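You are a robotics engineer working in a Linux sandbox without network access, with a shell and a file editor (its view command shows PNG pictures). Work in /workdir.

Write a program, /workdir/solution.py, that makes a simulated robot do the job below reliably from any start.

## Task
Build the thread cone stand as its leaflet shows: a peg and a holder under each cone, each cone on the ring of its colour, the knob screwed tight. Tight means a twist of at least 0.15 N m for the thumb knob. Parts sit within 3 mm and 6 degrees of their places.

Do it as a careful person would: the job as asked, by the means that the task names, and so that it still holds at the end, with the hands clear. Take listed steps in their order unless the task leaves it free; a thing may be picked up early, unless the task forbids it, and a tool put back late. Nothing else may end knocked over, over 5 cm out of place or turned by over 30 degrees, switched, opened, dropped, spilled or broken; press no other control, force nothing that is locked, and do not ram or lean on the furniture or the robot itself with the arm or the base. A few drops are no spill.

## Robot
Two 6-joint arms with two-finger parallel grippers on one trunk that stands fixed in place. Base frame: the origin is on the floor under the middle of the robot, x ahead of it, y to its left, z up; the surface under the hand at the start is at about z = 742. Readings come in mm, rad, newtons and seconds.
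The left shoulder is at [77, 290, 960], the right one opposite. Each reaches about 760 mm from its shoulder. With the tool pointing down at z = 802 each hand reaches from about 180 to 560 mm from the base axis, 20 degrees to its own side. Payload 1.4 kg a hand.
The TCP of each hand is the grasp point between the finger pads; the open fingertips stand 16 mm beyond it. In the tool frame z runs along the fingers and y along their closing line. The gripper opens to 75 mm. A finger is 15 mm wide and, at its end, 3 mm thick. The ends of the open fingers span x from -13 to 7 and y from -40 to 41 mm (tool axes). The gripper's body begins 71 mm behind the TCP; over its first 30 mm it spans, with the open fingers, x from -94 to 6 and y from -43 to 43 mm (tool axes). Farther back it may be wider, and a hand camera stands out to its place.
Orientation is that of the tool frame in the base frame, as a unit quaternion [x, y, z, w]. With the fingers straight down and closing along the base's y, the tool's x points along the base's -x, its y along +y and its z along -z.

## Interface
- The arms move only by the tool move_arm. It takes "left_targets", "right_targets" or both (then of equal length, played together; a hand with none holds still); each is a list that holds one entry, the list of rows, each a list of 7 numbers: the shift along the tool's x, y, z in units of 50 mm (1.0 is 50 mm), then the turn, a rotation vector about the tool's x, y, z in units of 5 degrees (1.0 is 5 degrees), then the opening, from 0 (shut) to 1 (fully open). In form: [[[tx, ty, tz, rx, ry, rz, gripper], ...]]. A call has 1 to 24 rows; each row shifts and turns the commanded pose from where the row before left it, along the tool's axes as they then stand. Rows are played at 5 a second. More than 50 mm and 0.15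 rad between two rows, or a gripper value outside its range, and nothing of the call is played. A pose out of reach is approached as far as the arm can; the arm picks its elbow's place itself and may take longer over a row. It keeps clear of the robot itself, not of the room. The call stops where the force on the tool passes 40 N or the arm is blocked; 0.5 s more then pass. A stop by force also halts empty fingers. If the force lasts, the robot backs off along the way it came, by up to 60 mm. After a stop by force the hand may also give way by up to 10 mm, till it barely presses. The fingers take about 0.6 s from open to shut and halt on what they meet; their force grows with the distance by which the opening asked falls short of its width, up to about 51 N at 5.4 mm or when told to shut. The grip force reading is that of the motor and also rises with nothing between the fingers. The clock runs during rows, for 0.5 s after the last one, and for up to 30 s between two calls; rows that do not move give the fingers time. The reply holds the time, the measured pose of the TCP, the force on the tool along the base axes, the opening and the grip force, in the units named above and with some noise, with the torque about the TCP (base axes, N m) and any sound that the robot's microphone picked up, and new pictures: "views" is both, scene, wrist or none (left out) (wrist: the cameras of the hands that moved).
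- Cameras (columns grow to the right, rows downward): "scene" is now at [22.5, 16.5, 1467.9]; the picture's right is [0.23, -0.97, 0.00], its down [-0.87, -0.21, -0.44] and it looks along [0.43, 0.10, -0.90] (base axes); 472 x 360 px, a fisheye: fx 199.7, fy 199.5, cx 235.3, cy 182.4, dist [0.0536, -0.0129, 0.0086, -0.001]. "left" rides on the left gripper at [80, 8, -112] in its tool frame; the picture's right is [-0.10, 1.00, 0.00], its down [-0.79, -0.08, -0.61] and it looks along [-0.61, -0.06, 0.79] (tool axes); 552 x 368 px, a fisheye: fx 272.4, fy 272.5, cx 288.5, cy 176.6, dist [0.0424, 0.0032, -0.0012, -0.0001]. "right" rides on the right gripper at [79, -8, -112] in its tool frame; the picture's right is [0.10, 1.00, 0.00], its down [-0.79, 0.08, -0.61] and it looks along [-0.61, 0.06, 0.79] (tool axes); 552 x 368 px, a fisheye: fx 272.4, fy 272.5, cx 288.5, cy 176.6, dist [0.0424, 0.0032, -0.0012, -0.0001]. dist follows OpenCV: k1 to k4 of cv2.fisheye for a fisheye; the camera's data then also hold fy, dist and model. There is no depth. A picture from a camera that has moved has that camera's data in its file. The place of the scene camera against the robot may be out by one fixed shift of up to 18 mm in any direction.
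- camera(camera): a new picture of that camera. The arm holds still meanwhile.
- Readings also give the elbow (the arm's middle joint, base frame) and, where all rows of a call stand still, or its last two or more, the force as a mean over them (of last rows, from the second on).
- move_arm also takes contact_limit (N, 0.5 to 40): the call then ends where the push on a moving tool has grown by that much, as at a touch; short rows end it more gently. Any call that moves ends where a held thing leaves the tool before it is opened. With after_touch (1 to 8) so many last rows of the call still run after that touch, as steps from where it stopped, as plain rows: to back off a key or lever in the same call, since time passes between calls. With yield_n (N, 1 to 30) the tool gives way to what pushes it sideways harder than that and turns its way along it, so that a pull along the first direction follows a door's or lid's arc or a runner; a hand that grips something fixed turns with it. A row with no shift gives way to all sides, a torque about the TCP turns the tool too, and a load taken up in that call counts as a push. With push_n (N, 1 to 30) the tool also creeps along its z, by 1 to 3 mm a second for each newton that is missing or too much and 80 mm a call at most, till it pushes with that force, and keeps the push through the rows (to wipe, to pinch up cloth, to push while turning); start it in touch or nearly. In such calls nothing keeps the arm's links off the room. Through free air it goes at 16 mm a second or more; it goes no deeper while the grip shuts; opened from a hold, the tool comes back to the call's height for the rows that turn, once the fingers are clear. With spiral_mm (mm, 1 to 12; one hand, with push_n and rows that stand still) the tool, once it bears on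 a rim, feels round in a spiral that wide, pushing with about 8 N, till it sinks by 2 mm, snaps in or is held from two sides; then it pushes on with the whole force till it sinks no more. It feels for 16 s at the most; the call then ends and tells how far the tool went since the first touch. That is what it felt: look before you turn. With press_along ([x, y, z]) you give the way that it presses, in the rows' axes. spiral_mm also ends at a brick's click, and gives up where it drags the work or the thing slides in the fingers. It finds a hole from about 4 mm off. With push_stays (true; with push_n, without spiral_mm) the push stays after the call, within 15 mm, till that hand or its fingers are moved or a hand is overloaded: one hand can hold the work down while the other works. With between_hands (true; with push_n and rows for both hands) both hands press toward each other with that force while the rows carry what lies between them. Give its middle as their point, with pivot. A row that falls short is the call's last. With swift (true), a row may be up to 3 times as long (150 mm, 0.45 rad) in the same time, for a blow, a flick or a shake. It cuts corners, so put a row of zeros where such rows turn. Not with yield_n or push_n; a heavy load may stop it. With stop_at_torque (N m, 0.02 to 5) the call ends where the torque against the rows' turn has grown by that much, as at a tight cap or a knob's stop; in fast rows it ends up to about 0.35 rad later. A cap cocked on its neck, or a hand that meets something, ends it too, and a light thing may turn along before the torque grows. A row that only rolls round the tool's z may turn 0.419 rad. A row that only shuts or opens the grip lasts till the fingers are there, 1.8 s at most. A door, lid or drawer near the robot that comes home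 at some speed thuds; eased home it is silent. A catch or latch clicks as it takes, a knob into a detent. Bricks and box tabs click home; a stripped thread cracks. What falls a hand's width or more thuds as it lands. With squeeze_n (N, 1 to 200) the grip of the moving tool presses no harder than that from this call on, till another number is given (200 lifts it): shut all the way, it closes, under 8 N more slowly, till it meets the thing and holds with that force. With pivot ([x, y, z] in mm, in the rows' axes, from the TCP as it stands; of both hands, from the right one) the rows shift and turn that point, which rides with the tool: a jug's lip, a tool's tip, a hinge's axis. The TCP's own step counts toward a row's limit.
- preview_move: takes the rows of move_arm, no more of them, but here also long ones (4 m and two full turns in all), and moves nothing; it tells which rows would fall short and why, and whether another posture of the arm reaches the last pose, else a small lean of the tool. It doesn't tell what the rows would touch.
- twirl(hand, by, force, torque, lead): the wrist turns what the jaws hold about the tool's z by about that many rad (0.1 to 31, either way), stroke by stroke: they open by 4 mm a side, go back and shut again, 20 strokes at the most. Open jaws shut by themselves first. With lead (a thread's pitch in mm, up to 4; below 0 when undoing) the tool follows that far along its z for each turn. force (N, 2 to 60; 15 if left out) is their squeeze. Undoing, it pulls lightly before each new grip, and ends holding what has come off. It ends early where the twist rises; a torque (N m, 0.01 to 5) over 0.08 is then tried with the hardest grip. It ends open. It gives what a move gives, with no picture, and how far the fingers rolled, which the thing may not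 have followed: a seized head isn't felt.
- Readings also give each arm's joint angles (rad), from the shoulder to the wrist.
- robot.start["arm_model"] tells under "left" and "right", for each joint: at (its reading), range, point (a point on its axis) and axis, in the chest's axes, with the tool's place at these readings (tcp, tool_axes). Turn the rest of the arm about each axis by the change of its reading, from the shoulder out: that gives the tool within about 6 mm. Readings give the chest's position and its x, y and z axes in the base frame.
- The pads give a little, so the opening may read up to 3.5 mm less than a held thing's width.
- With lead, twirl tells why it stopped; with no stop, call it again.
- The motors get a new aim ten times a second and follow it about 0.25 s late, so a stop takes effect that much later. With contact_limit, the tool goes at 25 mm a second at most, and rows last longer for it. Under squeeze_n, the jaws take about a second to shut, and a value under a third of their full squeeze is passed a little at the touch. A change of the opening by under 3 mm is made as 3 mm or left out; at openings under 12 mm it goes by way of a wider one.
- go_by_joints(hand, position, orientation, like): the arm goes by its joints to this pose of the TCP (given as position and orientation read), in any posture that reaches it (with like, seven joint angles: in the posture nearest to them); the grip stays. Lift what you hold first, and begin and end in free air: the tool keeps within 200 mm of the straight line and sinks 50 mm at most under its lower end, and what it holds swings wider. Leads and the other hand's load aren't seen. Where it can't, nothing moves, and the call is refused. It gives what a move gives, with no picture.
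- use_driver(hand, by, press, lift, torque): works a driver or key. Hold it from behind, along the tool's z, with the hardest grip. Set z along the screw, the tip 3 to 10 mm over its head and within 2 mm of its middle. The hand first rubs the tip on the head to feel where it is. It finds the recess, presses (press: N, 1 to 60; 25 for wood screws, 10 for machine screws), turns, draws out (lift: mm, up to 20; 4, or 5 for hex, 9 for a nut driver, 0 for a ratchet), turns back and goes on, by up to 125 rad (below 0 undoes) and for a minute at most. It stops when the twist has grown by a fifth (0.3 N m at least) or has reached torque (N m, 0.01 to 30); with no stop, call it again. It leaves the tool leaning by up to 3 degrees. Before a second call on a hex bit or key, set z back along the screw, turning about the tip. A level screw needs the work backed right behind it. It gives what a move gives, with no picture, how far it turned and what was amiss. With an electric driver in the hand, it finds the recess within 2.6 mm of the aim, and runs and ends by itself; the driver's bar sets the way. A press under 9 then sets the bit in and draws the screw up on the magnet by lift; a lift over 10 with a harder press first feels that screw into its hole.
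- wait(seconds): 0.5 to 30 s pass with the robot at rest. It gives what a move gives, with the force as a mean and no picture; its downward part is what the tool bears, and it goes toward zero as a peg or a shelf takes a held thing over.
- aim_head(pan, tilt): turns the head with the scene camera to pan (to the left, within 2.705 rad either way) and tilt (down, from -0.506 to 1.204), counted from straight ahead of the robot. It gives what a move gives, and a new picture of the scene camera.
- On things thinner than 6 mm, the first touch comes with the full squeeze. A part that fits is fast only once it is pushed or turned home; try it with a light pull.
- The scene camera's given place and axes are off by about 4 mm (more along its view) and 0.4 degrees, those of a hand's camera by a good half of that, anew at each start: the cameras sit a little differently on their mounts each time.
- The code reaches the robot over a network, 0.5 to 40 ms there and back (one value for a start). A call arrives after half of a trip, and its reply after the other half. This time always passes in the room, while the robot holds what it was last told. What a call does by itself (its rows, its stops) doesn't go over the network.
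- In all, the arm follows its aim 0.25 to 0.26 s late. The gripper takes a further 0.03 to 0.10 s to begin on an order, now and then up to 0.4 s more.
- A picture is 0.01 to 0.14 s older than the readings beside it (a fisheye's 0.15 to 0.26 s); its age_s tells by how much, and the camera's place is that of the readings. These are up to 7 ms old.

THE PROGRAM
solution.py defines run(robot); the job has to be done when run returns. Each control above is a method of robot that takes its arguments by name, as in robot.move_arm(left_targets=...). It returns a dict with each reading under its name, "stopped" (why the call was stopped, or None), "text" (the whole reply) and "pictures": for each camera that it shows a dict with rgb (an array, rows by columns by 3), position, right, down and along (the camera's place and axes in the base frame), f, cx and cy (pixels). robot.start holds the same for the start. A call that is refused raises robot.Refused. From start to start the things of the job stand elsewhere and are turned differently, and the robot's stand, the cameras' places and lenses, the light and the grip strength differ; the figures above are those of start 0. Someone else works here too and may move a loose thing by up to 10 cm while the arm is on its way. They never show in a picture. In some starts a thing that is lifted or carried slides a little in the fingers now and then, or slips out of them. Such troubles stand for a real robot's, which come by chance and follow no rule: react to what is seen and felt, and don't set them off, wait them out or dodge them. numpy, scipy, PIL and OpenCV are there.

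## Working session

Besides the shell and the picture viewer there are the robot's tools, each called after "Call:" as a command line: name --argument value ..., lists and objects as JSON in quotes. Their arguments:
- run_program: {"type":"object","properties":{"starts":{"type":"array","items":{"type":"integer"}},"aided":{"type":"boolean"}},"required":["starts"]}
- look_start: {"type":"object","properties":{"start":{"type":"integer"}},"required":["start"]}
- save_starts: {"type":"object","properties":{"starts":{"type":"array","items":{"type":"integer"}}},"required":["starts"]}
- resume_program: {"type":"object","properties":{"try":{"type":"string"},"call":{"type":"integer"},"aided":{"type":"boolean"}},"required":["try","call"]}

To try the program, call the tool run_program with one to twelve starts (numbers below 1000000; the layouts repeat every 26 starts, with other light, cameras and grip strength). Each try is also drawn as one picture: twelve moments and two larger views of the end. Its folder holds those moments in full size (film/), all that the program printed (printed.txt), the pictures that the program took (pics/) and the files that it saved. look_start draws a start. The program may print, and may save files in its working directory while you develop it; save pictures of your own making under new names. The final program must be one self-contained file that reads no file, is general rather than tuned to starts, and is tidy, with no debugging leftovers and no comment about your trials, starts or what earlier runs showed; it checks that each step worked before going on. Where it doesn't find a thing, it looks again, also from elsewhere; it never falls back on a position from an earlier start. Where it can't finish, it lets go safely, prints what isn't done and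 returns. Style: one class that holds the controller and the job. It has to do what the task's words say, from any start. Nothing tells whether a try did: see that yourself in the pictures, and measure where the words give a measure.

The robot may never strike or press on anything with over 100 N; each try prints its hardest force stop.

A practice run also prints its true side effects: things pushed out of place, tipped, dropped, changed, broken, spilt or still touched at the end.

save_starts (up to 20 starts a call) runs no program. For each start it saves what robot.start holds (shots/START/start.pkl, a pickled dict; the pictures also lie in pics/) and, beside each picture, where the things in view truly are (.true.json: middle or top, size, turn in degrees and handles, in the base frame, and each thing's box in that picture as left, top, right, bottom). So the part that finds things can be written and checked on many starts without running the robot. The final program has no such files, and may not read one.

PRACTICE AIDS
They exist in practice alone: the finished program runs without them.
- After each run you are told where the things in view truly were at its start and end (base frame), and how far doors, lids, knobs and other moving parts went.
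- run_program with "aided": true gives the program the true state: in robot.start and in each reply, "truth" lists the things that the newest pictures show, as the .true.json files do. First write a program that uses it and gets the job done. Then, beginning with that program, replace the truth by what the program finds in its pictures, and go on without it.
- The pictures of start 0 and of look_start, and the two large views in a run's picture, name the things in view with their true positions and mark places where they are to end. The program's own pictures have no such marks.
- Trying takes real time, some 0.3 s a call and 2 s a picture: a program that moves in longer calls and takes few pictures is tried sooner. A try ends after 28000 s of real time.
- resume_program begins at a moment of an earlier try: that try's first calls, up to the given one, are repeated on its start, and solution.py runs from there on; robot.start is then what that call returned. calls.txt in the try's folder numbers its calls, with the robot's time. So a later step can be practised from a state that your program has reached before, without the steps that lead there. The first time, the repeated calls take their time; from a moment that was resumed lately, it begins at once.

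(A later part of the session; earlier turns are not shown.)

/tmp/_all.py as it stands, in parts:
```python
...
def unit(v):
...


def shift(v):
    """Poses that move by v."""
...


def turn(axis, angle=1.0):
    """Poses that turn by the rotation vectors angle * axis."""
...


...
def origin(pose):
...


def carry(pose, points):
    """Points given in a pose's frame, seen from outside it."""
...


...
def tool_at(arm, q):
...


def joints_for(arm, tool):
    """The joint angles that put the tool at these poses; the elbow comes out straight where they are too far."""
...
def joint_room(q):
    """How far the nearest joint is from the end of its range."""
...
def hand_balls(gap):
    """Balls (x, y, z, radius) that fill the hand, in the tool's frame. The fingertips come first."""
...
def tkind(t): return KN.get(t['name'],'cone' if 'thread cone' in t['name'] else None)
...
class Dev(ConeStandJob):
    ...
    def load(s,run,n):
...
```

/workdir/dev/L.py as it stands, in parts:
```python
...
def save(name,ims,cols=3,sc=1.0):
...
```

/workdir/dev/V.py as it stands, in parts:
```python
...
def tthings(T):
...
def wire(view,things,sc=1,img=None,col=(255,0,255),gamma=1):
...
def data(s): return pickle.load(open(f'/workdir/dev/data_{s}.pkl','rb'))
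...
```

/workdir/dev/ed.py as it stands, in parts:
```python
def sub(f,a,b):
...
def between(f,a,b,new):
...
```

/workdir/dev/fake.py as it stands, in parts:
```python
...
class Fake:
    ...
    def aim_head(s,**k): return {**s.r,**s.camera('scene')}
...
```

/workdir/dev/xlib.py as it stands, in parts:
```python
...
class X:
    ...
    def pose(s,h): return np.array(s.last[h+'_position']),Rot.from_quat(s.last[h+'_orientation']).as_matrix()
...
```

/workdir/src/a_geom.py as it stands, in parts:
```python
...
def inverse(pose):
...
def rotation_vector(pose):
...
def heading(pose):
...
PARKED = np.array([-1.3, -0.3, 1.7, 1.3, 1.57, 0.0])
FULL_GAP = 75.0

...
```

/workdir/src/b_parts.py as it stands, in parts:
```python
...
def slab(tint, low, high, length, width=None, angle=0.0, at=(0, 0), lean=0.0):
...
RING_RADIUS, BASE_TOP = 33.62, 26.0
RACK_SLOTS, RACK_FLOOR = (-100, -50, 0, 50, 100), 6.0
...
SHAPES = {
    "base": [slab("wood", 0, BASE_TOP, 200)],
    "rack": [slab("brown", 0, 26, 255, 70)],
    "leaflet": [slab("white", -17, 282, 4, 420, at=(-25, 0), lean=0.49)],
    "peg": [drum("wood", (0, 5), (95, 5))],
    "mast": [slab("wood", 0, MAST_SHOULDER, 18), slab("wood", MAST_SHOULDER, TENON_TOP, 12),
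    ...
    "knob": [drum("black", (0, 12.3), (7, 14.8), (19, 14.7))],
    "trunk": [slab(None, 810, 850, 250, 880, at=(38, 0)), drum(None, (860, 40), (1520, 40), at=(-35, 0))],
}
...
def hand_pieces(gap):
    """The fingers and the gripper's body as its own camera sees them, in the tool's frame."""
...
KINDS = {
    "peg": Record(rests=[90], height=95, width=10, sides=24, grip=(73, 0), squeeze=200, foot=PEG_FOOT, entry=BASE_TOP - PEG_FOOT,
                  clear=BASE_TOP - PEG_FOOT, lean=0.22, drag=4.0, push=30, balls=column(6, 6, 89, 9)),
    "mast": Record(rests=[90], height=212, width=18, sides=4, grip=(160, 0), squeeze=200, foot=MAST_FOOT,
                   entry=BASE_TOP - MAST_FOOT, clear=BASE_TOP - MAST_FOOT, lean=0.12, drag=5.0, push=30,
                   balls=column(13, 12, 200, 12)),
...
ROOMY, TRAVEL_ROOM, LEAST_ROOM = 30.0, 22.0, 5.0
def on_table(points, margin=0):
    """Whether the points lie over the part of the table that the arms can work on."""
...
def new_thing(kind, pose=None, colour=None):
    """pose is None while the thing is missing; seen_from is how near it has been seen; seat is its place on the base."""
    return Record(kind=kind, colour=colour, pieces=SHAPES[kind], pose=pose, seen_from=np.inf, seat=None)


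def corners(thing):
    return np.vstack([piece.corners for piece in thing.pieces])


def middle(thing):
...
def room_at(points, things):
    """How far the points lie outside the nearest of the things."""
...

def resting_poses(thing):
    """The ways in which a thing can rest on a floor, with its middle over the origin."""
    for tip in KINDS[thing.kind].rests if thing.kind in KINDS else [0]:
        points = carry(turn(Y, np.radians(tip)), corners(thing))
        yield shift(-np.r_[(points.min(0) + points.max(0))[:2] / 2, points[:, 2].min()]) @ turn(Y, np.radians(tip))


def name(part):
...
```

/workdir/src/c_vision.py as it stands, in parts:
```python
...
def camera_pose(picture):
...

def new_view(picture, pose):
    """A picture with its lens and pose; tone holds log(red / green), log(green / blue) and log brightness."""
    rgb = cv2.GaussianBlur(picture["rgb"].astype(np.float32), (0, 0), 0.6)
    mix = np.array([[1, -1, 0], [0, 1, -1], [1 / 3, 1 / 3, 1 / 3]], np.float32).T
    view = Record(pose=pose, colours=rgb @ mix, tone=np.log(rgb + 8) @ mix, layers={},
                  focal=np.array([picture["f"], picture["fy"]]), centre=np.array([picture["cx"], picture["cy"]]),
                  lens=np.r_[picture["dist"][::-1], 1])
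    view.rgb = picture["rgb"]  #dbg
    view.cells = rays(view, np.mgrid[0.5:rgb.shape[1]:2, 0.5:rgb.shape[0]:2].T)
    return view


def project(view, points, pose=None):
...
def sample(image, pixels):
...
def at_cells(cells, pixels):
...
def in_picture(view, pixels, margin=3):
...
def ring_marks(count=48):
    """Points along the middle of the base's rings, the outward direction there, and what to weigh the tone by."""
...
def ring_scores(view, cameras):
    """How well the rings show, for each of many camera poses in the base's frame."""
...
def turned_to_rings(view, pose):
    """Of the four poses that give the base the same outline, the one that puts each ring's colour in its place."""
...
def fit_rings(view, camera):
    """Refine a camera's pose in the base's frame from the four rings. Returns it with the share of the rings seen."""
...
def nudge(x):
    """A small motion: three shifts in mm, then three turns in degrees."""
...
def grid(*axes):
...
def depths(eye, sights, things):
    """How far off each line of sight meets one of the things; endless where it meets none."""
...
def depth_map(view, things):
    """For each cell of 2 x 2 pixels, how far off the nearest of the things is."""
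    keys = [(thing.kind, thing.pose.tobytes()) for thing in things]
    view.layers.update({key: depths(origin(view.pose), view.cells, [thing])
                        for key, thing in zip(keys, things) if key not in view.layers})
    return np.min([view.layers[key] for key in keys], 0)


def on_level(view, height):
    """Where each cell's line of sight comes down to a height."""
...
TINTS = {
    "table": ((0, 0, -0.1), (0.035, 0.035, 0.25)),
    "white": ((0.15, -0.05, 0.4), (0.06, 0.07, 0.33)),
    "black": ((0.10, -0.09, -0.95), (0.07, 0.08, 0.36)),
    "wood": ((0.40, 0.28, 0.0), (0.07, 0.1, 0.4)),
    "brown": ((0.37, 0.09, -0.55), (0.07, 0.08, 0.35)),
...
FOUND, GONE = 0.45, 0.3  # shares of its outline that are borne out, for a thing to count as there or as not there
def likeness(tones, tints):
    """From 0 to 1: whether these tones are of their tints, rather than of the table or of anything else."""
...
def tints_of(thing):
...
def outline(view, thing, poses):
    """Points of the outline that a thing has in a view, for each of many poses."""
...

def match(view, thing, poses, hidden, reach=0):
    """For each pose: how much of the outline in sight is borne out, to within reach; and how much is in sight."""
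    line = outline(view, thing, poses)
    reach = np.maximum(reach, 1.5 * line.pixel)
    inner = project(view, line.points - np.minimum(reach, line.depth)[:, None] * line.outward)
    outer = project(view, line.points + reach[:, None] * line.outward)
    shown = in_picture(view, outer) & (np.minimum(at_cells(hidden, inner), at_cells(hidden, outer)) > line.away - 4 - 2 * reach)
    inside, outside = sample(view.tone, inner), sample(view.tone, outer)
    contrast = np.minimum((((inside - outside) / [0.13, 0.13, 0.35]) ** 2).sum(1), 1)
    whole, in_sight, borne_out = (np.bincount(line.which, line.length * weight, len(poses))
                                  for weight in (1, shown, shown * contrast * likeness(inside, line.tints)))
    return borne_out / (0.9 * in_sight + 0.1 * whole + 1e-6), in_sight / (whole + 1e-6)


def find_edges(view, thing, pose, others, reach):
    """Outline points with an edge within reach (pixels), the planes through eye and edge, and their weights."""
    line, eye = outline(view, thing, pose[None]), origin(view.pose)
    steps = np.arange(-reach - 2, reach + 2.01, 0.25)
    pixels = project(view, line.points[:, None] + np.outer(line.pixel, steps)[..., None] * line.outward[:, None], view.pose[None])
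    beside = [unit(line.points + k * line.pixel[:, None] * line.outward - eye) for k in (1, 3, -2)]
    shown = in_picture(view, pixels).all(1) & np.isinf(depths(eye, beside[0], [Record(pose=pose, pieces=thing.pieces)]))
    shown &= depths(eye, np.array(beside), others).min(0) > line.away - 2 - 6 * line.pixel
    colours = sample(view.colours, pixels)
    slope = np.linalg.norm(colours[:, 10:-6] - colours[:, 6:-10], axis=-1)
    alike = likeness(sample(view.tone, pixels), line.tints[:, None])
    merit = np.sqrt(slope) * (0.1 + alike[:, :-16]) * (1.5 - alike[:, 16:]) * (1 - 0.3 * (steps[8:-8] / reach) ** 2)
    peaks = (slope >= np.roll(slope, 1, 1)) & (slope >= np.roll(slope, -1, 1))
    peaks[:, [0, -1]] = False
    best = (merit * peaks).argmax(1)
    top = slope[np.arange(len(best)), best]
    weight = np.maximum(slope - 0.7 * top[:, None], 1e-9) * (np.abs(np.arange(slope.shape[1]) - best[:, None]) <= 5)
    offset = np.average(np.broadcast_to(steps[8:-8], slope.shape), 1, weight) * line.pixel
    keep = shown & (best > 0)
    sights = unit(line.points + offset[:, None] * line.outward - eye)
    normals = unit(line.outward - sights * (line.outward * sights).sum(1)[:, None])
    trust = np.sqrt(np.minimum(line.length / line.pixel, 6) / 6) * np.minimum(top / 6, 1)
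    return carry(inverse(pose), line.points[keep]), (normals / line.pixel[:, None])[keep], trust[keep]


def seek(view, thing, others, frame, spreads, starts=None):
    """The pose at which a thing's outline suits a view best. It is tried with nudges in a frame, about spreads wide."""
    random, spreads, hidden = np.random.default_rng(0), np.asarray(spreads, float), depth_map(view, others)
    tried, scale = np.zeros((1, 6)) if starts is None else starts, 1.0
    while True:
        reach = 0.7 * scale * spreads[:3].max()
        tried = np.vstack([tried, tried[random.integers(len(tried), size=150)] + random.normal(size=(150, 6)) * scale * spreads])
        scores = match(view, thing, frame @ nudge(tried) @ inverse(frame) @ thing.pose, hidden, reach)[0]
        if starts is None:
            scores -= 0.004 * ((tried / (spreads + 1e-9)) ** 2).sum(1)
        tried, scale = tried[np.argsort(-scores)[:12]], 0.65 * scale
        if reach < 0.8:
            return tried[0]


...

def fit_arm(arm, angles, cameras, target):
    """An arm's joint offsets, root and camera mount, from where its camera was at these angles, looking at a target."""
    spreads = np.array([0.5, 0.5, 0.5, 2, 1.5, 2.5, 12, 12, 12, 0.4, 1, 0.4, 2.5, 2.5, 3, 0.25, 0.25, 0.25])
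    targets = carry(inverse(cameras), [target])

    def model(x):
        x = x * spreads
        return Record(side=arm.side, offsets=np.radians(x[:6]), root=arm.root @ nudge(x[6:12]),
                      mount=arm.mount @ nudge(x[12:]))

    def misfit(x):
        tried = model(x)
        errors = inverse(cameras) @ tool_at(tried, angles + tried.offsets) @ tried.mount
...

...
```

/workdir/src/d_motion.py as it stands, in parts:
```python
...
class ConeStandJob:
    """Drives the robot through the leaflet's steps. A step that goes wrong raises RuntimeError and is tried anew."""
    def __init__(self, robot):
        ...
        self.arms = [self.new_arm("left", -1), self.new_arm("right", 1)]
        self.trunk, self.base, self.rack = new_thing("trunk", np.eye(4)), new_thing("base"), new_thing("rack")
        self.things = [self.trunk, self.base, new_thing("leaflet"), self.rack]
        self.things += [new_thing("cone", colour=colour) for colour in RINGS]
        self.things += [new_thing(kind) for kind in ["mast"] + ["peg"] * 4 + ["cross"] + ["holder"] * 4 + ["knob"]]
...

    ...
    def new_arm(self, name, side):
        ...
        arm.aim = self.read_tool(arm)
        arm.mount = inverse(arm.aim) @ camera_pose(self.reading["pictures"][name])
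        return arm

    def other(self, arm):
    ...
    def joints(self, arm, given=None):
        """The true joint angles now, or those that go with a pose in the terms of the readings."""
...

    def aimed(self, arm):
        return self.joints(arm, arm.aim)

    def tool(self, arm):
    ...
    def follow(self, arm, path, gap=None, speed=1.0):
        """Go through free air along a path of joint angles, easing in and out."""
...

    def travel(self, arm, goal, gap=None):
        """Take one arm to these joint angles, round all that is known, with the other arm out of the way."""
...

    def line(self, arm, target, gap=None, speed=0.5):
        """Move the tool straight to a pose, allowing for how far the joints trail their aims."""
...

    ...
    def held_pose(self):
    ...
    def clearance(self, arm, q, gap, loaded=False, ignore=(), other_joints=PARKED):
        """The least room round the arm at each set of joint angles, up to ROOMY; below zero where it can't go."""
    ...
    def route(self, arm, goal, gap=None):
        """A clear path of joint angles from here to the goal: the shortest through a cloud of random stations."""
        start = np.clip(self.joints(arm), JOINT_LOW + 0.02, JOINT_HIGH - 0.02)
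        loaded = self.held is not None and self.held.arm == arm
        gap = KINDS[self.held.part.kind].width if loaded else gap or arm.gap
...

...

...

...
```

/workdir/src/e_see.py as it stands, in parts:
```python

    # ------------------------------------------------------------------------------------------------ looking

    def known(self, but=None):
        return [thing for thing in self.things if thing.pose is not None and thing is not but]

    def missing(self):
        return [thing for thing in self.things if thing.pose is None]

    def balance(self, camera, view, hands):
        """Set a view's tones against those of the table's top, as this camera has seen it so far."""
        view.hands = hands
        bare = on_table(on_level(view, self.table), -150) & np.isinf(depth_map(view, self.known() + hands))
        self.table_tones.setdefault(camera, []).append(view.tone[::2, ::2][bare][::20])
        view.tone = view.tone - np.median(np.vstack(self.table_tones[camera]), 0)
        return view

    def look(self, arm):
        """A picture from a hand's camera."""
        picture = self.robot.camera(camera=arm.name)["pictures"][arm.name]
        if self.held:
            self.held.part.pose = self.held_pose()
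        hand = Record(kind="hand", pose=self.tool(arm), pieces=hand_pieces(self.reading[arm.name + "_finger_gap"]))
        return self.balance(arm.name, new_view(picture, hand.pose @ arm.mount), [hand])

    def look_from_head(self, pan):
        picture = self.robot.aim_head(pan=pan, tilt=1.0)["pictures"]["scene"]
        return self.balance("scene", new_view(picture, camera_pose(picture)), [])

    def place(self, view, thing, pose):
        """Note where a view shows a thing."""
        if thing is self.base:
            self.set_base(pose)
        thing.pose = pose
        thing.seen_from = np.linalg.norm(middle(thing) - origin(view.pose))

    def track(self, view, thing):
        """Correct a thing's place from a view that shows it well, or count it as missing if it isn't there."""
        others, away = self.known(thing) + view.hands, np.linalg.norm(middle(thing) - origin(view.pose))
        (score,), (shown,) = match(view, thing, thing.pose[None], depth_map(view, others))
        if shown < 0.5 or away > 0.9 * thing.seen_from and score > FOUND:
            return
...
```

View /workdir/start0/pics/000_scene.png

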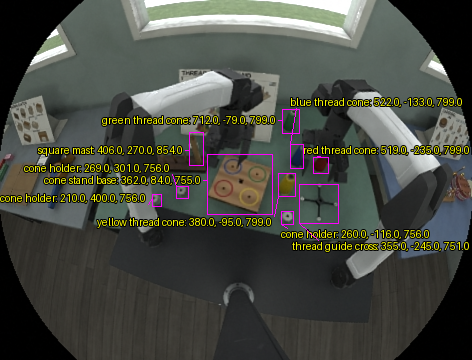

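```bash
cd /workdir && cat > /tmp/a.py <<'E'
exec(open('/workdir/dev/V.py').read())
D=data(29)
save('a',[D[i]['pic']['rgb'] for i in (0,17,18,19,20,23,24,25,26)],3,1.0)
import collections
R=collections.defaultdict(list)
for s in range(26):
    for t in laythings(s): R[tkind(t) or t['name']].append([*t['centre'],t['yaw'],t['tilt']])
for k,v in R.items():
    v=np.array(v); print(k,len(v),v.min(0),v.max(0))
E
python /tmp/a.py; cat dev/lay.py
```

```text
base 26 [ 328. -258.  744. -179.    0.] [511. 115. 762. 168.   0.]
peg 104 [ 358.  -42.  785. -120.    0.] [652. 524. 803. -72.   0.]
holder 103 [ 199. -232.  745. -177.    0.] [686. 576. 763. 171.   0.]
cone 104 [ 217. -543.  788. -179.    0.] [712. 123. 806. 178.   0.]
mast 26 [ 401.  -86.  843. -120.    0.] [580. 327. 861. -72.   0.]
cross 26 [ 205. -507.  740. -180.    0.] [ 492. -113.  758.  174.    0.]
knob 26 [ 189.   41.  741. -168.    0.] [639. 473. 759. 153.   0.]
rack 1 [449. 308. 745. -78.   0.] [449. 308. 745. -78.   0.]
import json,pickle,numpy as np
def things(s):
    out={}
    for c in ('scene','left','right'):
        for t in json.load(open(f'/workdir/shots/{s}/pics/000_{c}.true.json'))['things']:
            out[(t['name'],tuple(t['centre']))]=t
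    return list(out.values())
if __name__=='__main__':
  for s in range(26):
    d=pickle.load(open(f'/workdir/shots/{s}/start.pkl','rb'))
    T=things(s)
    print('---',s,len(T),'L',d['left_position'],'R',d['right_position'],d['head pan, tilt'])
    short={'cone stand base':'base','spool peg':'peg','cone holder':'hold','square mast':'mast','thread guide cross':'cross','thumb knob':'knob'}
    o=[]
    for t in sorted(T,key=lambda t:t['name']):
        n=short.get(t['name'],t['name'].split()[0])
        c=t['centre']
        o.append(f"{n}({c[0]:.0f},{c[1]:.0f}"+(f",z{t['foot_top_z'][0]:.0f},y{t['yaw']:.0f}" if n in('base','mast','cross') else '')+(f",T{t['tilt']}" if t['tilt'] else '')+")")
    print(' '.join(o))
```

View /workdir/v/a.png

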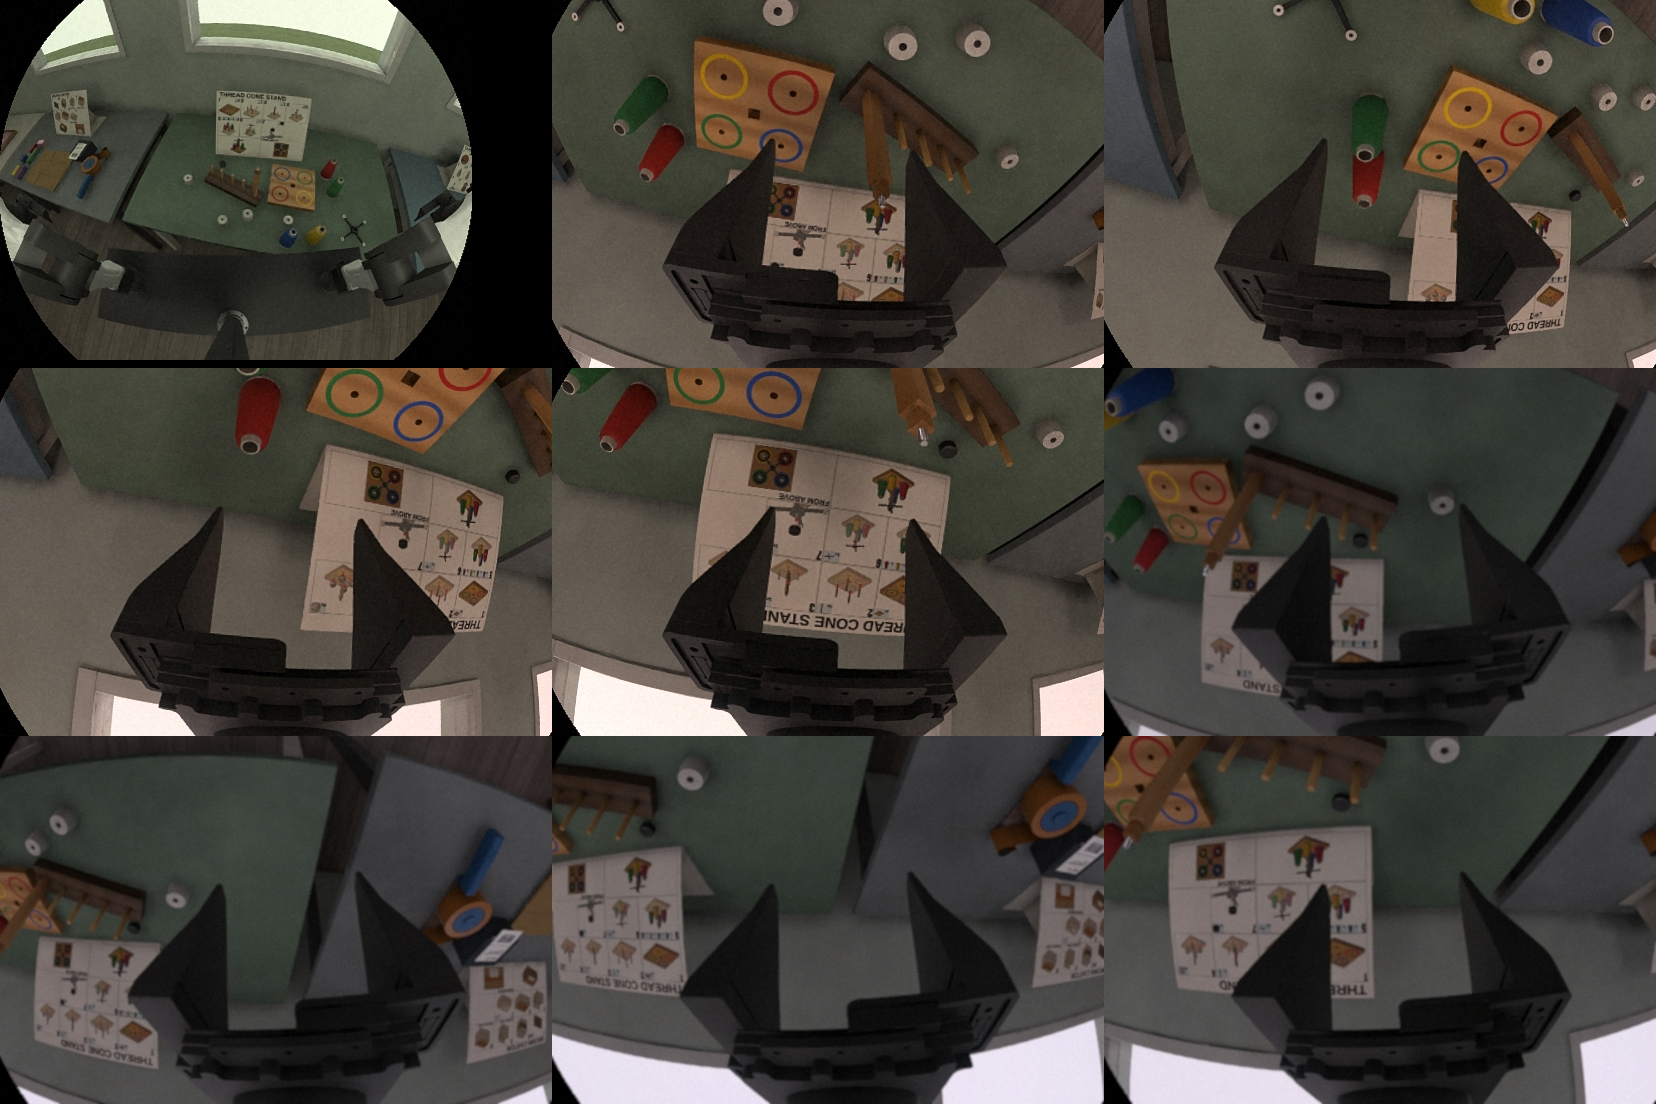

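```bash
cd /workdir && cat > /tmp/a.py <<'E'
exec(open('/workdir/dev/V.py').read())
st=pickle.load(open('/workdir/shots/0/start.pkl','rb')); j=ConeStandJob(Record(start=st))
a=j.arms[1]
ims=[]
pts=np.c_[grid(np.arange(150,760,10),np.arange(-650,651,10)),np.full(61*131,742)]
for x,y,yaw,tilt,lean in [(370,-130,1.57,-0.2,0.1),(370,-130,-1.57,-0.2,0.1),(370,-400,1.57,-0.2,0.1),(370,-400,-1.57,-0.2,0.1),(370,-130,-1.3,-0.2,0.15),(370,-400,1.4,-0.2,0.15)]:
    T=shift([x,y,742+270])@turn(Y,-lean)@turn(Z,yaw)@turn(Y,np.pi-tilt); q=joints_for(a,T); print(np.round(q,2).tolist(),joint_room(q),j.clearance(a,q[None],75))
for q in ([0.5,0.35,1.3,1.35,1.37,-1.0],[0.5,0.35,1.3,1.35,1.77,1.9],[-0.3,0.3,1.35,1.35,1.77,1.3],[-0.3,0.3,1.35,1.35,1.37,-1.8]):
    T=tool_at(a,np.array(q)); v=new_view(st['pictures']['right'],T@a.mount); print(origin(T),origin(v.pose),np.round(v.pose[:3,2],2).tolist(),j.clearance(a,np.array([q]),75), carry(T,hand_balls(75)[:,:3])[:,2].min()-742)
    hand=Record(kind='hand',pose=T,pieces=hand_pieces(75)); u=project(v,pts)
    ok=in_picture(v,u)&np.isinf(depths(origin(v.pose),unit(pts-origin(v.pose)),[hand,j.trunk]))
    w=ok*np.clip(400/np.linalg.norm(pts-origin(v.pose),axis=1),0,1)**2
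    ims.append(np.repeat((w.reshape(61,131)[::-1,::-1]*255).astype(np.uint8)[...,None],3,2))
save('a',ims,2,4)
E
python /tmp/a.py
```

```text
[0.7, 0.47, 1.17, 1.56, 1.79, -0.86] -0.024557398079438908 [-7.4]
[0.31, 0.1, 1.65, 1.24, 1.41, 1.88] 0.17817669248140033 [30.]
[-0.08, 0.06, 1.69, 1.28, 1.76, -1.65] 0.25895890263558763 [30.]
[-0.54, 0.28, 1.42, 1.45, 1.35, 1.02] 0.08265928247409349 [24.8]
[0.3, 0.15, 1.58, 1.26, 1.42, 1.6] 0.2756191490779858 [30.]
[-0.08, 0.07, 1.67, 1.26, 1.76, -1.48] 0.27045582720344763 [30.]
[ 386.6 -125.1 1003.2] [ 388.5 -228.6 1093.1] [-0.01, 0.78, -0.62] [30.] 247.10810682638567
[ 414.4  -97.4 1007.6] [ 370.5  -10.  1103.8] [0.31, -0.67, -0.67] [30.] 244.49340956109654
[ 416.  -401.1 1008. ] [ 402.8 -298.8 1098.4] [0.09, -0.78, -0.62] [30.] 249.13255045610708
[ 431.5 -424.1 1011. ] [ 415.6 -518.8 1108.9] [0.12, 0.72, -0.68] [30.] 248.37258036932838
```

View /workdir/v/a.png

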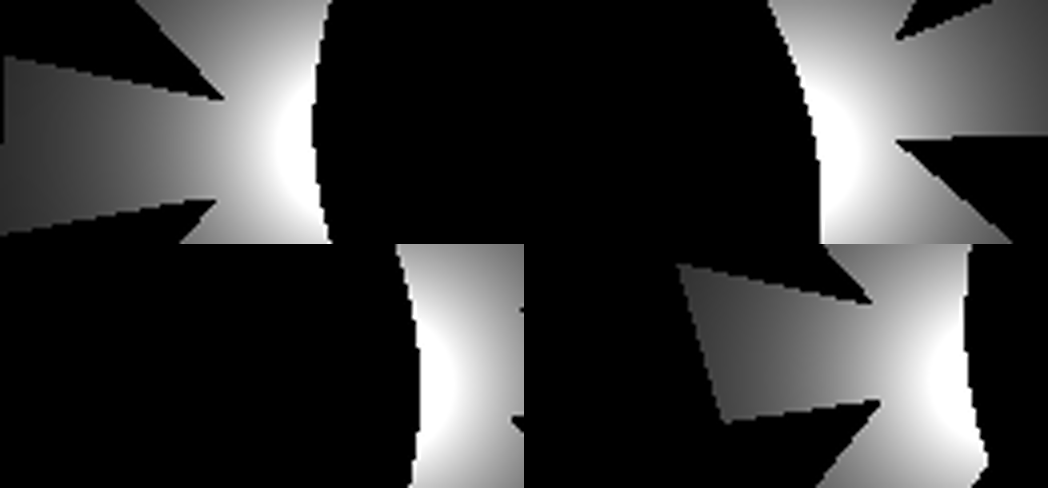

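```bash
cd /workdir && cat > /tmp/e.py <<'E'
exec(open('/workdir/dev/ed.py').read())
between('src/c_vision.py','def match(','def find_edges(','''def match(views, hidden, thing, poses, reach=0):
    """For each pose: how much of the outline in sight is borne out, to within reach; and how much is in sight.

    hidden holds each view's depth map of all the other things. Near views count for more than far ones.
    """
    sums = []
    for view, others in zip(views, hidden):
        line = outline(view, thing, poses)
        wide = np.maximum(reach, 1.5 * line.pixel)
        inner = project(view, line.points - np.minimum(wide, line.depth)[:, None] * line.outward)
        outer = project(view, line.points + wide[:, None] * line.outward)
        shown = in_picture(view, outer)
        shown &= np.minimum(at_cells(others, inner), at_cells(others, outer)) > line.away - 4 - 2 * wide
        inside, outside = sample(view.tone, inner), sample(view.tone, outer)
        borne_out = likeness(inside, line.tints) * np.minimum((((inside - outside) / [0.13, 0.13, 0.35]) ** 2).sum(1), 1)
        sums.append([np.bincount(line.which, weight * line.length / line.pixel ** 2, len(poses))
                     for weight in (1, shown, shown * borne_out)])
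    whole, in_sight, borne_out = np.swapaxes(sums, 0, 1)
    return borne_out.sum(0) / (0.9 * in_sight.sum(0) + 0.1 * whole.max(0)), (in_sight / whole).max(0)


''')
between('src/c_vision.py','def seek(','def fit_arm(','''def nudged(thing, frame, x):
    """A thing's pose after nudges that are given in a frame."""
    return frame @ nudge(x) @ inverse(frame) @ thing.pose


def seek(views, hidden, thing, frame, spreads, starts=None):
    """The nudge with which a thing's outline suits the views best: about spreads wide, round zero or round starts."""
    random, spreads = np.random.default_rng(0), np.asarray(spreads, float)
    tried, scale = np.zeros((1, 6)) if starts is None else starts, 1.0
    while True:
        reach = 0.7 * scale * spreads[:3].max()
        tried = np.vstack([tried, random.choice(tried, 120) + random.normal(size=(120, 6)) * scale * spreads])
        scores = match(views, hidden, thing, nudged(thing, frame, tried), reach)[0]
        if starts is None:
            scores -= 0.004 * ((tried / (spreads + 1e-9)) ** 2).sum(1)
        tried, scale = tried[np.argsort(-scores)[:12]], 0.65 * scale
        if reach < 0.8:
            return tried[0]


def locate(views, thing, others, frame, spreads, starts=None):
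    """As seek, then fitted to the pictures' edges: the pose, with what match says of it."""
    hidden = [depth_map(view, others) for view in views]
    spreads, x = np.asarray(spreads, float), seek(views, hidden, thing, frame, spreads, starts)
    expected = np.zeros(6) if starts is None else x

    def posed(y):
        return nudged(thing, frame, expected + y[:6] * spreads)

    def misfit(y):
        """The last of the unknowns is how much all edges seem to lie outward."""
        gaps = np.concatenate([trust * (((carry(posed(y), points) - origin(view.pose)) * normals).sum(1) + 0.3 * y[6])
                               for view, (points, normals, trust) in zip(views, edges)])
        return np.r_[y, np.sign(gaps) * np.sqrt(np.log1p((gaps / 0.6) ** 2))]

    y = np.r_[(x - expected) / (spreads + 1e-9), 0]
    for reach in (4, 2.5, 2):
        edges = [find_edges(view, thing, posed(y), others + view.hands, reach) for view in views]
        y = least_squares(misfit, y, max_nfev=10).x
    score, shown = match(views, hidden, thing, posed(y)[None])
    return Record(pose=posed(y), score=score[0], shown=shown[0])


''')
sub('src/c_vision.py','''    """For each cell of 2 x 2 pixels, how far off the nearest of the things is."""
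''','''    """For each cell of 2 x 2 pixels, how far off the nearest of the things, or the camera's own hand, is."""
    things = things + view.hands
''')
sub('src/c_vision.py','def new_view(picture, pose):','def new_view(picture, pose, hands=()):')
sub('src/c_vision.py','layers={},','layers={}, hands=list(hands),')
sub('src/c_vision.py','12, 12, 12, 0.4, 1, 0.4, 2.5','20, 20, 15, 0.4, 1, 1, 2.5')
sub('src/c_vision.py','root=arm.root @ nudge(x[6:12]),\n                      mount=arm.mount @ nudge(x[12:]))','root=arm.given.root @ nudge(x[6:12]),\n                      mount=arm.given.mount @ nudge(x[12:]))')
sub('src/d_motion.py','arm.mount = inverse(arm.aim)','arm.mount = arm.given.mount = inverse(arm.aim)')
sub('src/b_parts.py','''    "trunk": [''','''    "clutter": [slab(None, 0, 110, 2000)],
    "trunk": [''')
sub('src/a_geom.py','FULL_GAP = 75.0','''LOOKOUTS = np.array([[-0.3, 0.25, 1.35, 1.4, 1.9, -1.85], [0.4, 0.25, 1.35, 1.4, 1.9, -1.15],
                     [0.4, 0.25, 1.35, 1.4, 1.25, 1.85], [-0.3, 0.25, 1.35, 1.4, 1.25, 1.3]])
FULL_GAP = 75.0''')
open('/workdir/src/e_see.py','w').write('''
    # ------------------------------------------------------------------------------------------------ looking

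    def known(self, but=None):
        return [thing for thing in self.things if thing.pose is not None and thing is not but]

    def missing(self):
        return [thing for thing in self.things if thing.pose is None]

    def loose(self):
        """The parts that are neither fitted nor held."""
        return [thing for thing in self.things
                if thing.kind in KINDS and thing.seat is None and not (self.held and thing is self.held.part)]

    def set_base(self, pose):
        self.base.pose = pose
        for thing in self.things:
            if thing.seat is not None:
                thing.pose = pose @ thing.seat

    def balance(self, camera, view):
        """Set a view's tones against those of the table's top, as this camera has seen it so far."""
        bare = on_table(on_level(view, self.table), -150) & np.isinf(depth_map(view, self.known()))
        self.table_tones.setdefault(camera, []).append(view.tone[::2, ::2][bare][::20])
        view.tone = view.tone - np.median(np.vstack(self.table_tones[camera]), 0)
        return view

    def look(self, arm):
        """A picture from a hand's camera."""
        picture = self.robot.camera(camera=arm.name)["pictures"][arm.name]
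        if self.held:
            self.held.part.pose = self.held_pose()
        hand = Record(kind="hand", pose=self.tool(arm), pieces=hand_pieces(self.gap(arm)))
        return self.balance(arm.name, new_view(picture, hand.pose @ arm.mount, [hand]))

    def look_from_head(self, pan):
        picture = self.robot.aim_head(pan=pan, tilt=1.0)["pictures"]["scene"]
        return self.balance("scene", new_view(picture, camera_pose(picture)))

    def look_round(self, arm):
        """Pictures from high over a hand's half of the table, looking left and right."""
        views = []
        for station in LOOKOUTS[self.clearance(arm, LOOKOUTS, FULL_GAP, self.holds(arm)) > LEAST_ROOM]:
            self.travel(arm, station, None if self.holds(arm) else FULL_GAP)
            views.append(self.look(arm))
        return views

    def best_views(self, views, thing):
        """The few views that show most of a thing."""
        shares = [match([view], [depth_map(view, self.known(thing))], thing, thing.pose[None])[1][0] for view in views]
        worth = [share ** 2 / np.linalg.norm(middle(thing) - origin(view.pose)) for share, view in zip(shares, views)]
        return [views[k] for k in np.argsort(worth)[:-4:-1]]

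    def find_near(self, views, thing, spread=5):
        """Find a thing close to where it is taken to be."""
        return locate(self.best_views(views, thing), thing, self.known(thing), shift(middle(thing)),
                      [spread, spread, 0, 0, 0, 0.3 if thing.kind == "mast" else 3])

    def guesses(self, views, thing, fallen):
        """Where a missing thing may be: in a slot of the rack, or else where the views show its tint."""
        if thing.kind in ("peg", "mast") and not fallen:
            return [self.rack.pose @ shift([x, 0, RACK_FLOOR]) for x in RACK_SLOTS] if self.rack.pose is not None else []
        tint, poses = tints_of(thing)[0], []
        alike = [other for other in self.known() if other.pieces[0].tint in (tint, None)]
        seeds = [(likeness(view.tone[::2, ::2], TINTS[tint]) > 0.6) & np.isinf(depth_map(view, alike)) for view in views]
        hidden = [depth_map(view, self.known()) for view in views]
        wide = np.ptp(thing.pieces[0].corners, axis=0).max() ** 0.5
        for floor in (0, BASE_TOP) if fallen else (0,):
            for rest in resting_poses(thing, fallen):
                guess = new_thing(thing.kind, shift((self.table + floor) * Z) @ rest, thing.colour)
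                spots = np.vstack([on_level(view, middle(guess)[2])[seed] for view, seed in zip(views, seeds)]) * [1, 1, 0]
                spots = spots[on_table(spots) & ((room_at(spots + (self.table + 20) * Z, self.known()) < 0) == bool(floor))]
                if len(spots):
                    starts = np.c_[self.random.choice(spots, 800), np.outer(self.random.uniform(-180, 180, 800), Z)]
                    frame = shift(middle(guess))
                    poses.append(nudged(guess, frame, seek(views, hidden, guess, frame, [wide, wide, 0, 0, 0, 15], starts)))
        return poses

    def search(self, views, thing, fallen=False):
        """Look all over the views for a missing thing: standing as it was laid out, or fallen in any way."""
        best = Record(score=FOUND, pose=None)
        for pose in self.guesses(views, thing, fallen):
            guess = new_thing(thing.kind, pose, thing.colour)
            if room_at(middle(guess), self.known()) > 3:
                found = self.find_near(views, guess, 3)
                if found.score > best.score and found.shown > 0.4:
                    best = found
        thing.pose = best.pose
        if thing is self.base and best.pose is not None:
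            self.set_base(turned_to_rings(self.best_views(views, thing)[0], best.pose))
        self.note('SEARCH', name(thing), fallen, *([] if best.pose is None else [middle(thing), best.pose[2, 2], best.score, best.shown]))  #dbg

    def take_stock(self, views, things):
        """Bring what is known of these things up to date with the views."""
        for thing in things:
            if thing.pose is not None:
                found = self.find_near(views, thing)
                if found.shown > 0.4:
                    if found.score <= FOUND: self.note('LOST', name(thing), origin(thing.pose), found.score, found.shown)  #dbg
                    thing.pose = found.pose if found.score > FOUND else None
        for fallen in (False, True):
            for thing in things:
                if thing.pose is None and (thing.kind in KINDS or not fallen):
                    self.search(views, thing, fallen)

    def sight_base(self, view, spread):
        """The camera's pose in the base's frame, where the base may seem so far off, and the share of its rings seen."""
        frame = shift(middle(self.base))
        pose = nudged(self.base, frame, seek([view], [depth_map(view, self.known(self.base))], self.base, frame,
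                                             spread * np.array([1, 1, 0.5, 0.1, 0.1, 0.15])))
        cameras = inverse(np.array([pose, self.base.pose]))[:, None] @ view.pose
        cameras = (cameras @ turn(np.radians(grid(*[np.linspace(-2, 2, 5)] * 3)))).reshape(-1, 4, 4)
        return fit_rings(view, cameras[ring_scores(view, cameras).argmax()])

    def calibration_stations(self, arm, count=7):
        """Joint angles from which a hand's camera sees the base's rings well, as unlike each other as can be."""
        *place, yaw, tilt, roll = self.random.uniform([-230, -330, 130, -2.2, -0.3, -0.6], [130, 330, 300, 2.2, 0.7, 0.6],
                                                      (8000, 6)).T
        tools = shift(origin(self.base.pose) + np.transpose(place)) @ turn(Z, yaw) @ turn(Y, np.pi - tilt) @ turn(X, roll)
        view = new_view(self.robot.start["pictures"][arm.name], arm.mount)
        rings = carry(self.base.pose, ring_marks(6)[0])
        pixels = project(view, rings, tools @ arm.mount)
        hand = depth_map(view, [Record(kind="hand", pose=np.eye(4), pieces=hand_pieces(FULL_GAP))])
        shown = (np.isinf(at_cells(hand, pixels + [0, 15])) & in_picture(view, pixels, 20)).mean(1)
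        away = origin(tools @ arm.mount) - rings.mean(0)
        q = joints_for(arm, tools)
        worth = shown ** 3 * np.minimum(unit(away)[:, 2], 0.8) / np.maximum(np.linalg.norm(away, axis=1), 280) * (q[:, 2] > 0.9)
        for way in (0 * Z, X, -X, Y, -Y):
            tried = worth > 0.3 * worth.max()
            worth[tried] *= self.clearance(arm, joints_for(arm, shift(30 * way) @ tools[tried]), FULL_GAP) >= TRAVEL_ROOM
            worth[~tried] = 0
        chosen = [np.argmax(worth / (1 + np.abs(q[:, 5])))]
        while len(chosen) < count:
            unlike = np.linalg.norm(np.clip(q[:, None] - q[chosen], -1, 1), axis=-1).min(1)
            chosen.append(np.argmax(unlike * worth ** 1.5))
        self.note('stations', (worth > 0).sum(), worth[chosen] * 3500)  #dbg
        return q[sorted((k for k in chosen if worth[k] > 0), key=lambda k: -np.inf if k == chosen[0] else q[k, 5])]

    def calibrate(self, arm):
        """Find what an arm's readings and its camera's mount are off by, from views of the base's rings."""
        angles, cameras, misfit = [], [], np.inf
        for station in self.calibration_stations(arm):
            if self.clearance(arm, [station], FULL_GAP)[0] > LEAST_ROOM:
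                self.travel(arm, station)
                camera, share = self.sight_base(self.look(arm), 8 if cameras else 25)
                self.note('cal', arm.name, share)  #dbg
                if share > 0.4:
                    angles.append(self.joints(arm) - arm.offsets)
                    cameras.append(self.base.pose @ camera)
                    model, misfit = fit_arm(arm, np.array(angles), np.array(cameras), middle(self.base))
                    arm.offsets, arm.root, arm.mount = model.offsets, model.root, model.mount
        self.note('calibrated', len(cameras), misfit, np.degrees(arm.offsets), origin(arm.root - arm.given.root))  #dbg
        return len(cameras) >= 5 and misfit < 2.5

    def find_large_things(self):
        """Find base, leaflet and rack from the head, or failing that from the hands."""
        large = [self.base, self.leaflet, self.rack]
        for pan in (0.0, 0.4, -0.4):
            if pan == 0 or any(thing.pose is None for thing in large):
                self.take_stock([self.look_from_head(pan)], large)
        for arm in self.arms:
            for view in self.look_round(arm) if self.base.pose is None or self.rack.pose is None else []:
                self.take_stock([view], [thing for thing in large if thing.pose is None])
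        if self.base.pose is None or self.rack.pose is None:
            raise RuntimeError("the base or the rack of pegs is nowhere to be seen")

    def get_bearings(self):
        """With the arms out of the head's sight, find the large things; then fit each arm's model against the base."""
        for arm in self.arms:
            self.follow(arm, [self.joints(arm) - [0, 0.35, 0, 0, 0, 0], PARKED])
        for _ in range(3):
            self.find_large_things()
            self.foreseen = [new_thing("clutter", shift(self.table * Z))]
            self.foreseen += [new_thing("mast", self.rack.pose @ shift([x, 0, RACK_FLOOR])) for x in RACK_SLOTS[::4]]
            if all(self.calibrate(arm) for arm in self.arms):
                self.trunk.pose = shift(sum(origin(arm.root - arm.given.root) for arm in self.arms) / 2)
                self.foreseen = []
                return
            self.park()
        raise RuntimeError("the hands' cameras don't agree with the arms' readings")

    def survey(self):
        """Look over the whole table with both hands, and find where all loose things now are."""
        arms = sorted(self.arms, key=self.is_parked)
        self.take_stock([view for arm in arms for view in self.look_round(arm)], [self.rack] + self.loose())

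    def find_base_again(self, view, point):
        """Set the base's pose from a hand's picture, so that it is right against this hand at a point on the base."""
        camera, share = self.sight_base(view, 4)
        if share > 0.2:
            seen = view.pose @ inverse(camera)
            pose = shift(carry(seen, point)) @ turn(Z, heading(seen)) @ shift(-point)
            self.note('base', share, origin(pose - self.base.pose), np.degrees(rotation_vector(seen @ inverse(self.base.pose))))  #dbg
            self.set_base(pose)
        if share <= 0.2: self.note('NO BASE', share)  #dbg
        return share > 0.2
''')
between('src/b_parts.py','def resting_poses(','        points =','''def resting_poses(thing, fallen):
    """The ways in which a thing can rest on a floor, with its middle over the origin."""
    for tip in KINDS[thing.kind].rests if fallen else [0]:
''')
between('src/b_parts.py','    """pose is None while','def corners','''    """The pose is None while the thing is missing; the seat is its pose on the base, once it is fitted."""
    return Record(kind=kind, colour=colour, pieces=SHAPES[kind], pose=pose, seat=None)


''')
between('src/d_motion.py','        self.trunk, self.base','        self.things += [new_thing("cone"','''        self.trunk = new_thing("trunk", np.eye(4))
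        self.base, self.leaflet, self.rack = new_thing("base"), new_thing("leaflet"), new_thing("rack")
        self.things = [self.trunk, self.base, self.leaflet, self.rack]
''')
sub('src/d_motion.py','''    def aimed(self, arm):''','''    def gap(self, arm):
        return self.reading[arm.name + "_finger_gap"]

    def holds(self, arm):
        return self.held is not None and self.held.arm is arm

    def is_parked(self, arm):
        return np.abs(self.joints(arm) - PARKED).max() < 0.15

    def aimed(self, arm):''')
between('src/d_motion.py','    def travel(','    def line(','''    def park(self, but=None):
        for arm in self.arms:
            if arm is not but and not self.is_parked(arm):
                self.follow(arm, self.route(arm, PARKED))

    def travel(self, arm, goal, gap=None):
        """Take one arm to these joint angles, round all that is known, with the other arm out of the way."""
        self.park(but=arm)
        self.follow(arm, self.route(arm, goal, gap), gap)

''')
sub('src/d_motion.py','loaded = self.held is not None and self.held.arm == arm','loaded = self.holds(arm)')
E
python /tmp/e.py
cat > dev/st.py <<'E'
exec(open('/workdir/dev/V.py').read())
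ims=[]
def report(j,T,d,tag):
    o=[]
    for t in j.things[1:]:
        if t.pose is None: o.append(name(t)+':MISSING'); continue
        c=[u for u in T if u.kind==t.kind and u.colour==t.colour]
        if not c: continue
        u=min(c,key=lambda u:np.linalg.norm(middle(u)-middle(t))); e=np.linalg.norm((middle(t)-middle(u)-d)[:2])
        o.append(f"{t.kind[:2]}{e:.0f}"+('T' if t.pose[2,2]<.9 else '')+(f"/{np.degrees(heading(inverse(u.pose)@t.pose)):.0f}" if t.kind=='base' else '')+(f"({SC[id(t)]:.2f})".replace('0.','.') if id(t) in SC else ''))
    print(tag,*o); SC.clear()
for s in eval(sys.argv[1]):
    D=data(s); st=pickle.load(open(f'/workdir/shots/{s%26}/start.pkl','rb')); j=ConeStandJob(Record(start=st)); SC={}
    def note(*a):
        if a[0]=='SEARCH' and len(a)>3: SC[id([t for t in j.known() if np.allclose(middle(t),a[3])][0])]=a[5]
        else: print(*a)
    j.note=note
    T=tthings(laythings(s%26)); t0=time.time(); v=j.balance('scene',new_view(D[0]['pic'],D[0]['pose'])); j.take_stock([v],j.things[1:4])
    d=origin(j.base.pose-[t for t in T if t.kind=='base'][0].pose); print(s,time.time()-t0,SC.values())
    for t in j.known(j.trunk): t.pose=shift(-d)@t.pose
    j.table-=d[2]; t0=time.time()
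    V=[j.balance(x['cam'],new_view(x['pic'],x['pose'],[Record(kind='hand',pose=x['tool'],pieces=hand_pieces(x['gap']))])) for x in [D[i] for i in (1,8,9,16,17,18,23,24)]]
    j.take_stock(V,[j.rack]+j.loose())
    report(j,T,0,f'   {time.time()-t0:.1f}s')
save('a',[wire(v,j.known(j.trunk),1) for v in V],3,1)
E
python dev/st.py 27,29,33,35,38,40,48
```

```text
27 0.8358874320983887 dict_values([np.float64(0.8953511215058554), np.float64(0.9383850413056551), np.float64(0.8530396591872433)])
   19.2s ba0/1(.90) co5(.85) co5(.76) co5(.53) co3(.61) ma3(.62) pe1(.95) pe2(.94) pe1(.93) pe2(.68) cr4(.61) ho3(.97) ho2(.75) ho3(.78) ho2(.59) kn311(.72)
29 0.7845160961151123 dict_values([np.float64(0.8102588444841375), np.float64(0.9298403309858456), np.float64(0.6909938813384068)])
SEARCH cross False
SEARCH cross True
   36.7s ba0/-0(.81) co4(.59) co5(.66) co8(.76) co3(.51) ma4(.81) pe4(.95) pe4(.95) pe3(.89) pe4(.84) cross:MISSING ho2(.83) ho2(.82) ho3(.75) ho4(.68) kn3(.81)
33 0.8393962383270264 dict_values([np.float64(0.7758932792594109), np.float64(0.6940200717507181), np.float64(0.8815717796546962)])
   19.5s ba0/-0(.78) co2(.63) co2(.60) co6(.72) co3(.54) ma1(.88) pe1(.99) pe1(.98) pe1(.97) pe1(.97) cr1(.88) ho1(1.02) ho1(.99) ho0(.95) ho1(.83) kn2(.85)
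35 0.8383927345275879 dict_values([np.float64(0.9339905148890048), np.float64(0.9116795007565737), np.float64(0.877494399204004)])
SEARCH cross False
   36.0s ba0/0(.93) co1(.54) co4(.66) co3(.68) co2(.57) ma1(.89) pe0(.94) pe1(.93) pe0(.93) pe1(.90) cr1(.84) ho3(1.02) ho3(1.00) ho1(1.02) ho2(1.00) kn2(.98)
38 0.7827832698822021 dict_values([np.float64(0.864782830982177), np.float64(0.6426038147841576), np.float64(0.9280667866034968)])
   19.1s ba0/-0(.86) co2(.50) co0(.56) co3(.57) co3(.51) ma1(.66) pe1(.77) pe1(.74) pe1(.73) pe1(.71) cr2(.93) ho1(.94) ho1(.94) ho2(.94) ho2(.97) kn1(.97)
SEARCH leaflet False
40 0.8013992309570312 dict_values([np.float64(0.9505679320800943), np.float64(0.8797779834687882)])
   19.8s ba0/0(.95) leaflet:MISSING co3(.60) co5(.71) co4(.58) co3(.51) ma1(.91) pe2(.98) pe1(.96) pe2(.95) pe1(.93) cr0(.80) ho1(1.00) ho1(.98) ho0(1.02) ho1(.96) kn1(.93)
48 0.8619949817657471 dict_values([np.float64(0.8417795549527375), np.float64(0.9192671354365274), np.float64(0.8660316152681817)])
   20.0s ba0/0(.84) co2(.60) co1(.57) co1(.53) co1(.47) ma2(.90) pe2(.95) pe3(.95) pe3(.94) pe2(.91) cr2(.90) ho1(.95) ho1(.94) ho1(.88) ho1(.85) kn0(.81)
```

```bash
cd /workdir && cat >> dev/V.py <<'E'
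def dots(j,view,thing,r=None,out=260,pose=None):
    pose=thing.pose if pose is None else pose
    line=outline(view,thing,pose[None]); others=depth_map(view,j.known(thing)); wide=1.5*line.pixel
    inner=project(view,line.points-np.minimum(wide,line.depth)[:,None]*line.outward); outer=project(view,line.points+wide[:,None]*line.outward)
    shown=in_picture(view,outer)&(np.minimum(at_cells(others,inner),at_cells(others,outer))>line.away-4-2*wide)
    a,b=sample(view.tone,inner),sample(view.tone,outer); lk=likeness(a,line.tints); ct=np.minimum((((a-b)/[0.13,0.13,0.35])**2).sum(1),1)
    u=project(view,line.points); c=(u.min(0)+u.max(0))/2; r=r or np.ptp(u,axis=0).max()/2+10; sc=out/2/r
    img=cv2.warpAffine((255*(view.rgb/255.)**.7).astype(np.uint8),np.array([[sc,0,out/2-sc*c[0]],[0,sc,out/2-sc*c[1]]]),(out,out),flags=cv2.INTER_CUBIC)
    for p,s,l,k in zip(u,shown,lk,ct):
        cv2.circle(img,tuple(np.round(((p-c)*sc+out/2)*16).astype(int).tolist()),20,(128,128,128) if not s else (255,0,255) if l<.5 else (0,255,255) if k<.5 else (255,255,255),-1,cv2.LINE_AA,4)
    return img
E
cat > /tmp/a.py <<'E'
sys_argv=None
exec(open('/workdir/dev/st.py').read())
save('a',[dots(j,v,t) for t in j.things if t.kind in('cone','knob','cross') and t.pose is not None for v in j.best_views(V,t)],6,1)
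E
python /tmp/a.py 27,
```

```text
27 0.8526911735534668 dict_values([np.float64(0.8953511215058554), np.float64(0.9383850413056551), np.float64(0.8530396591872433)])
   19.2s ba0/1(.90) co5(.85) co5(.76) co5(.53) co3(.61) ma3(.62) pe1(.95) pe2(.94) pe1(.93) pe2(.68) cr4(.61) ho3(.97) ho2(.75) ho3(.78) ho2(.59) kn311(.72)
```

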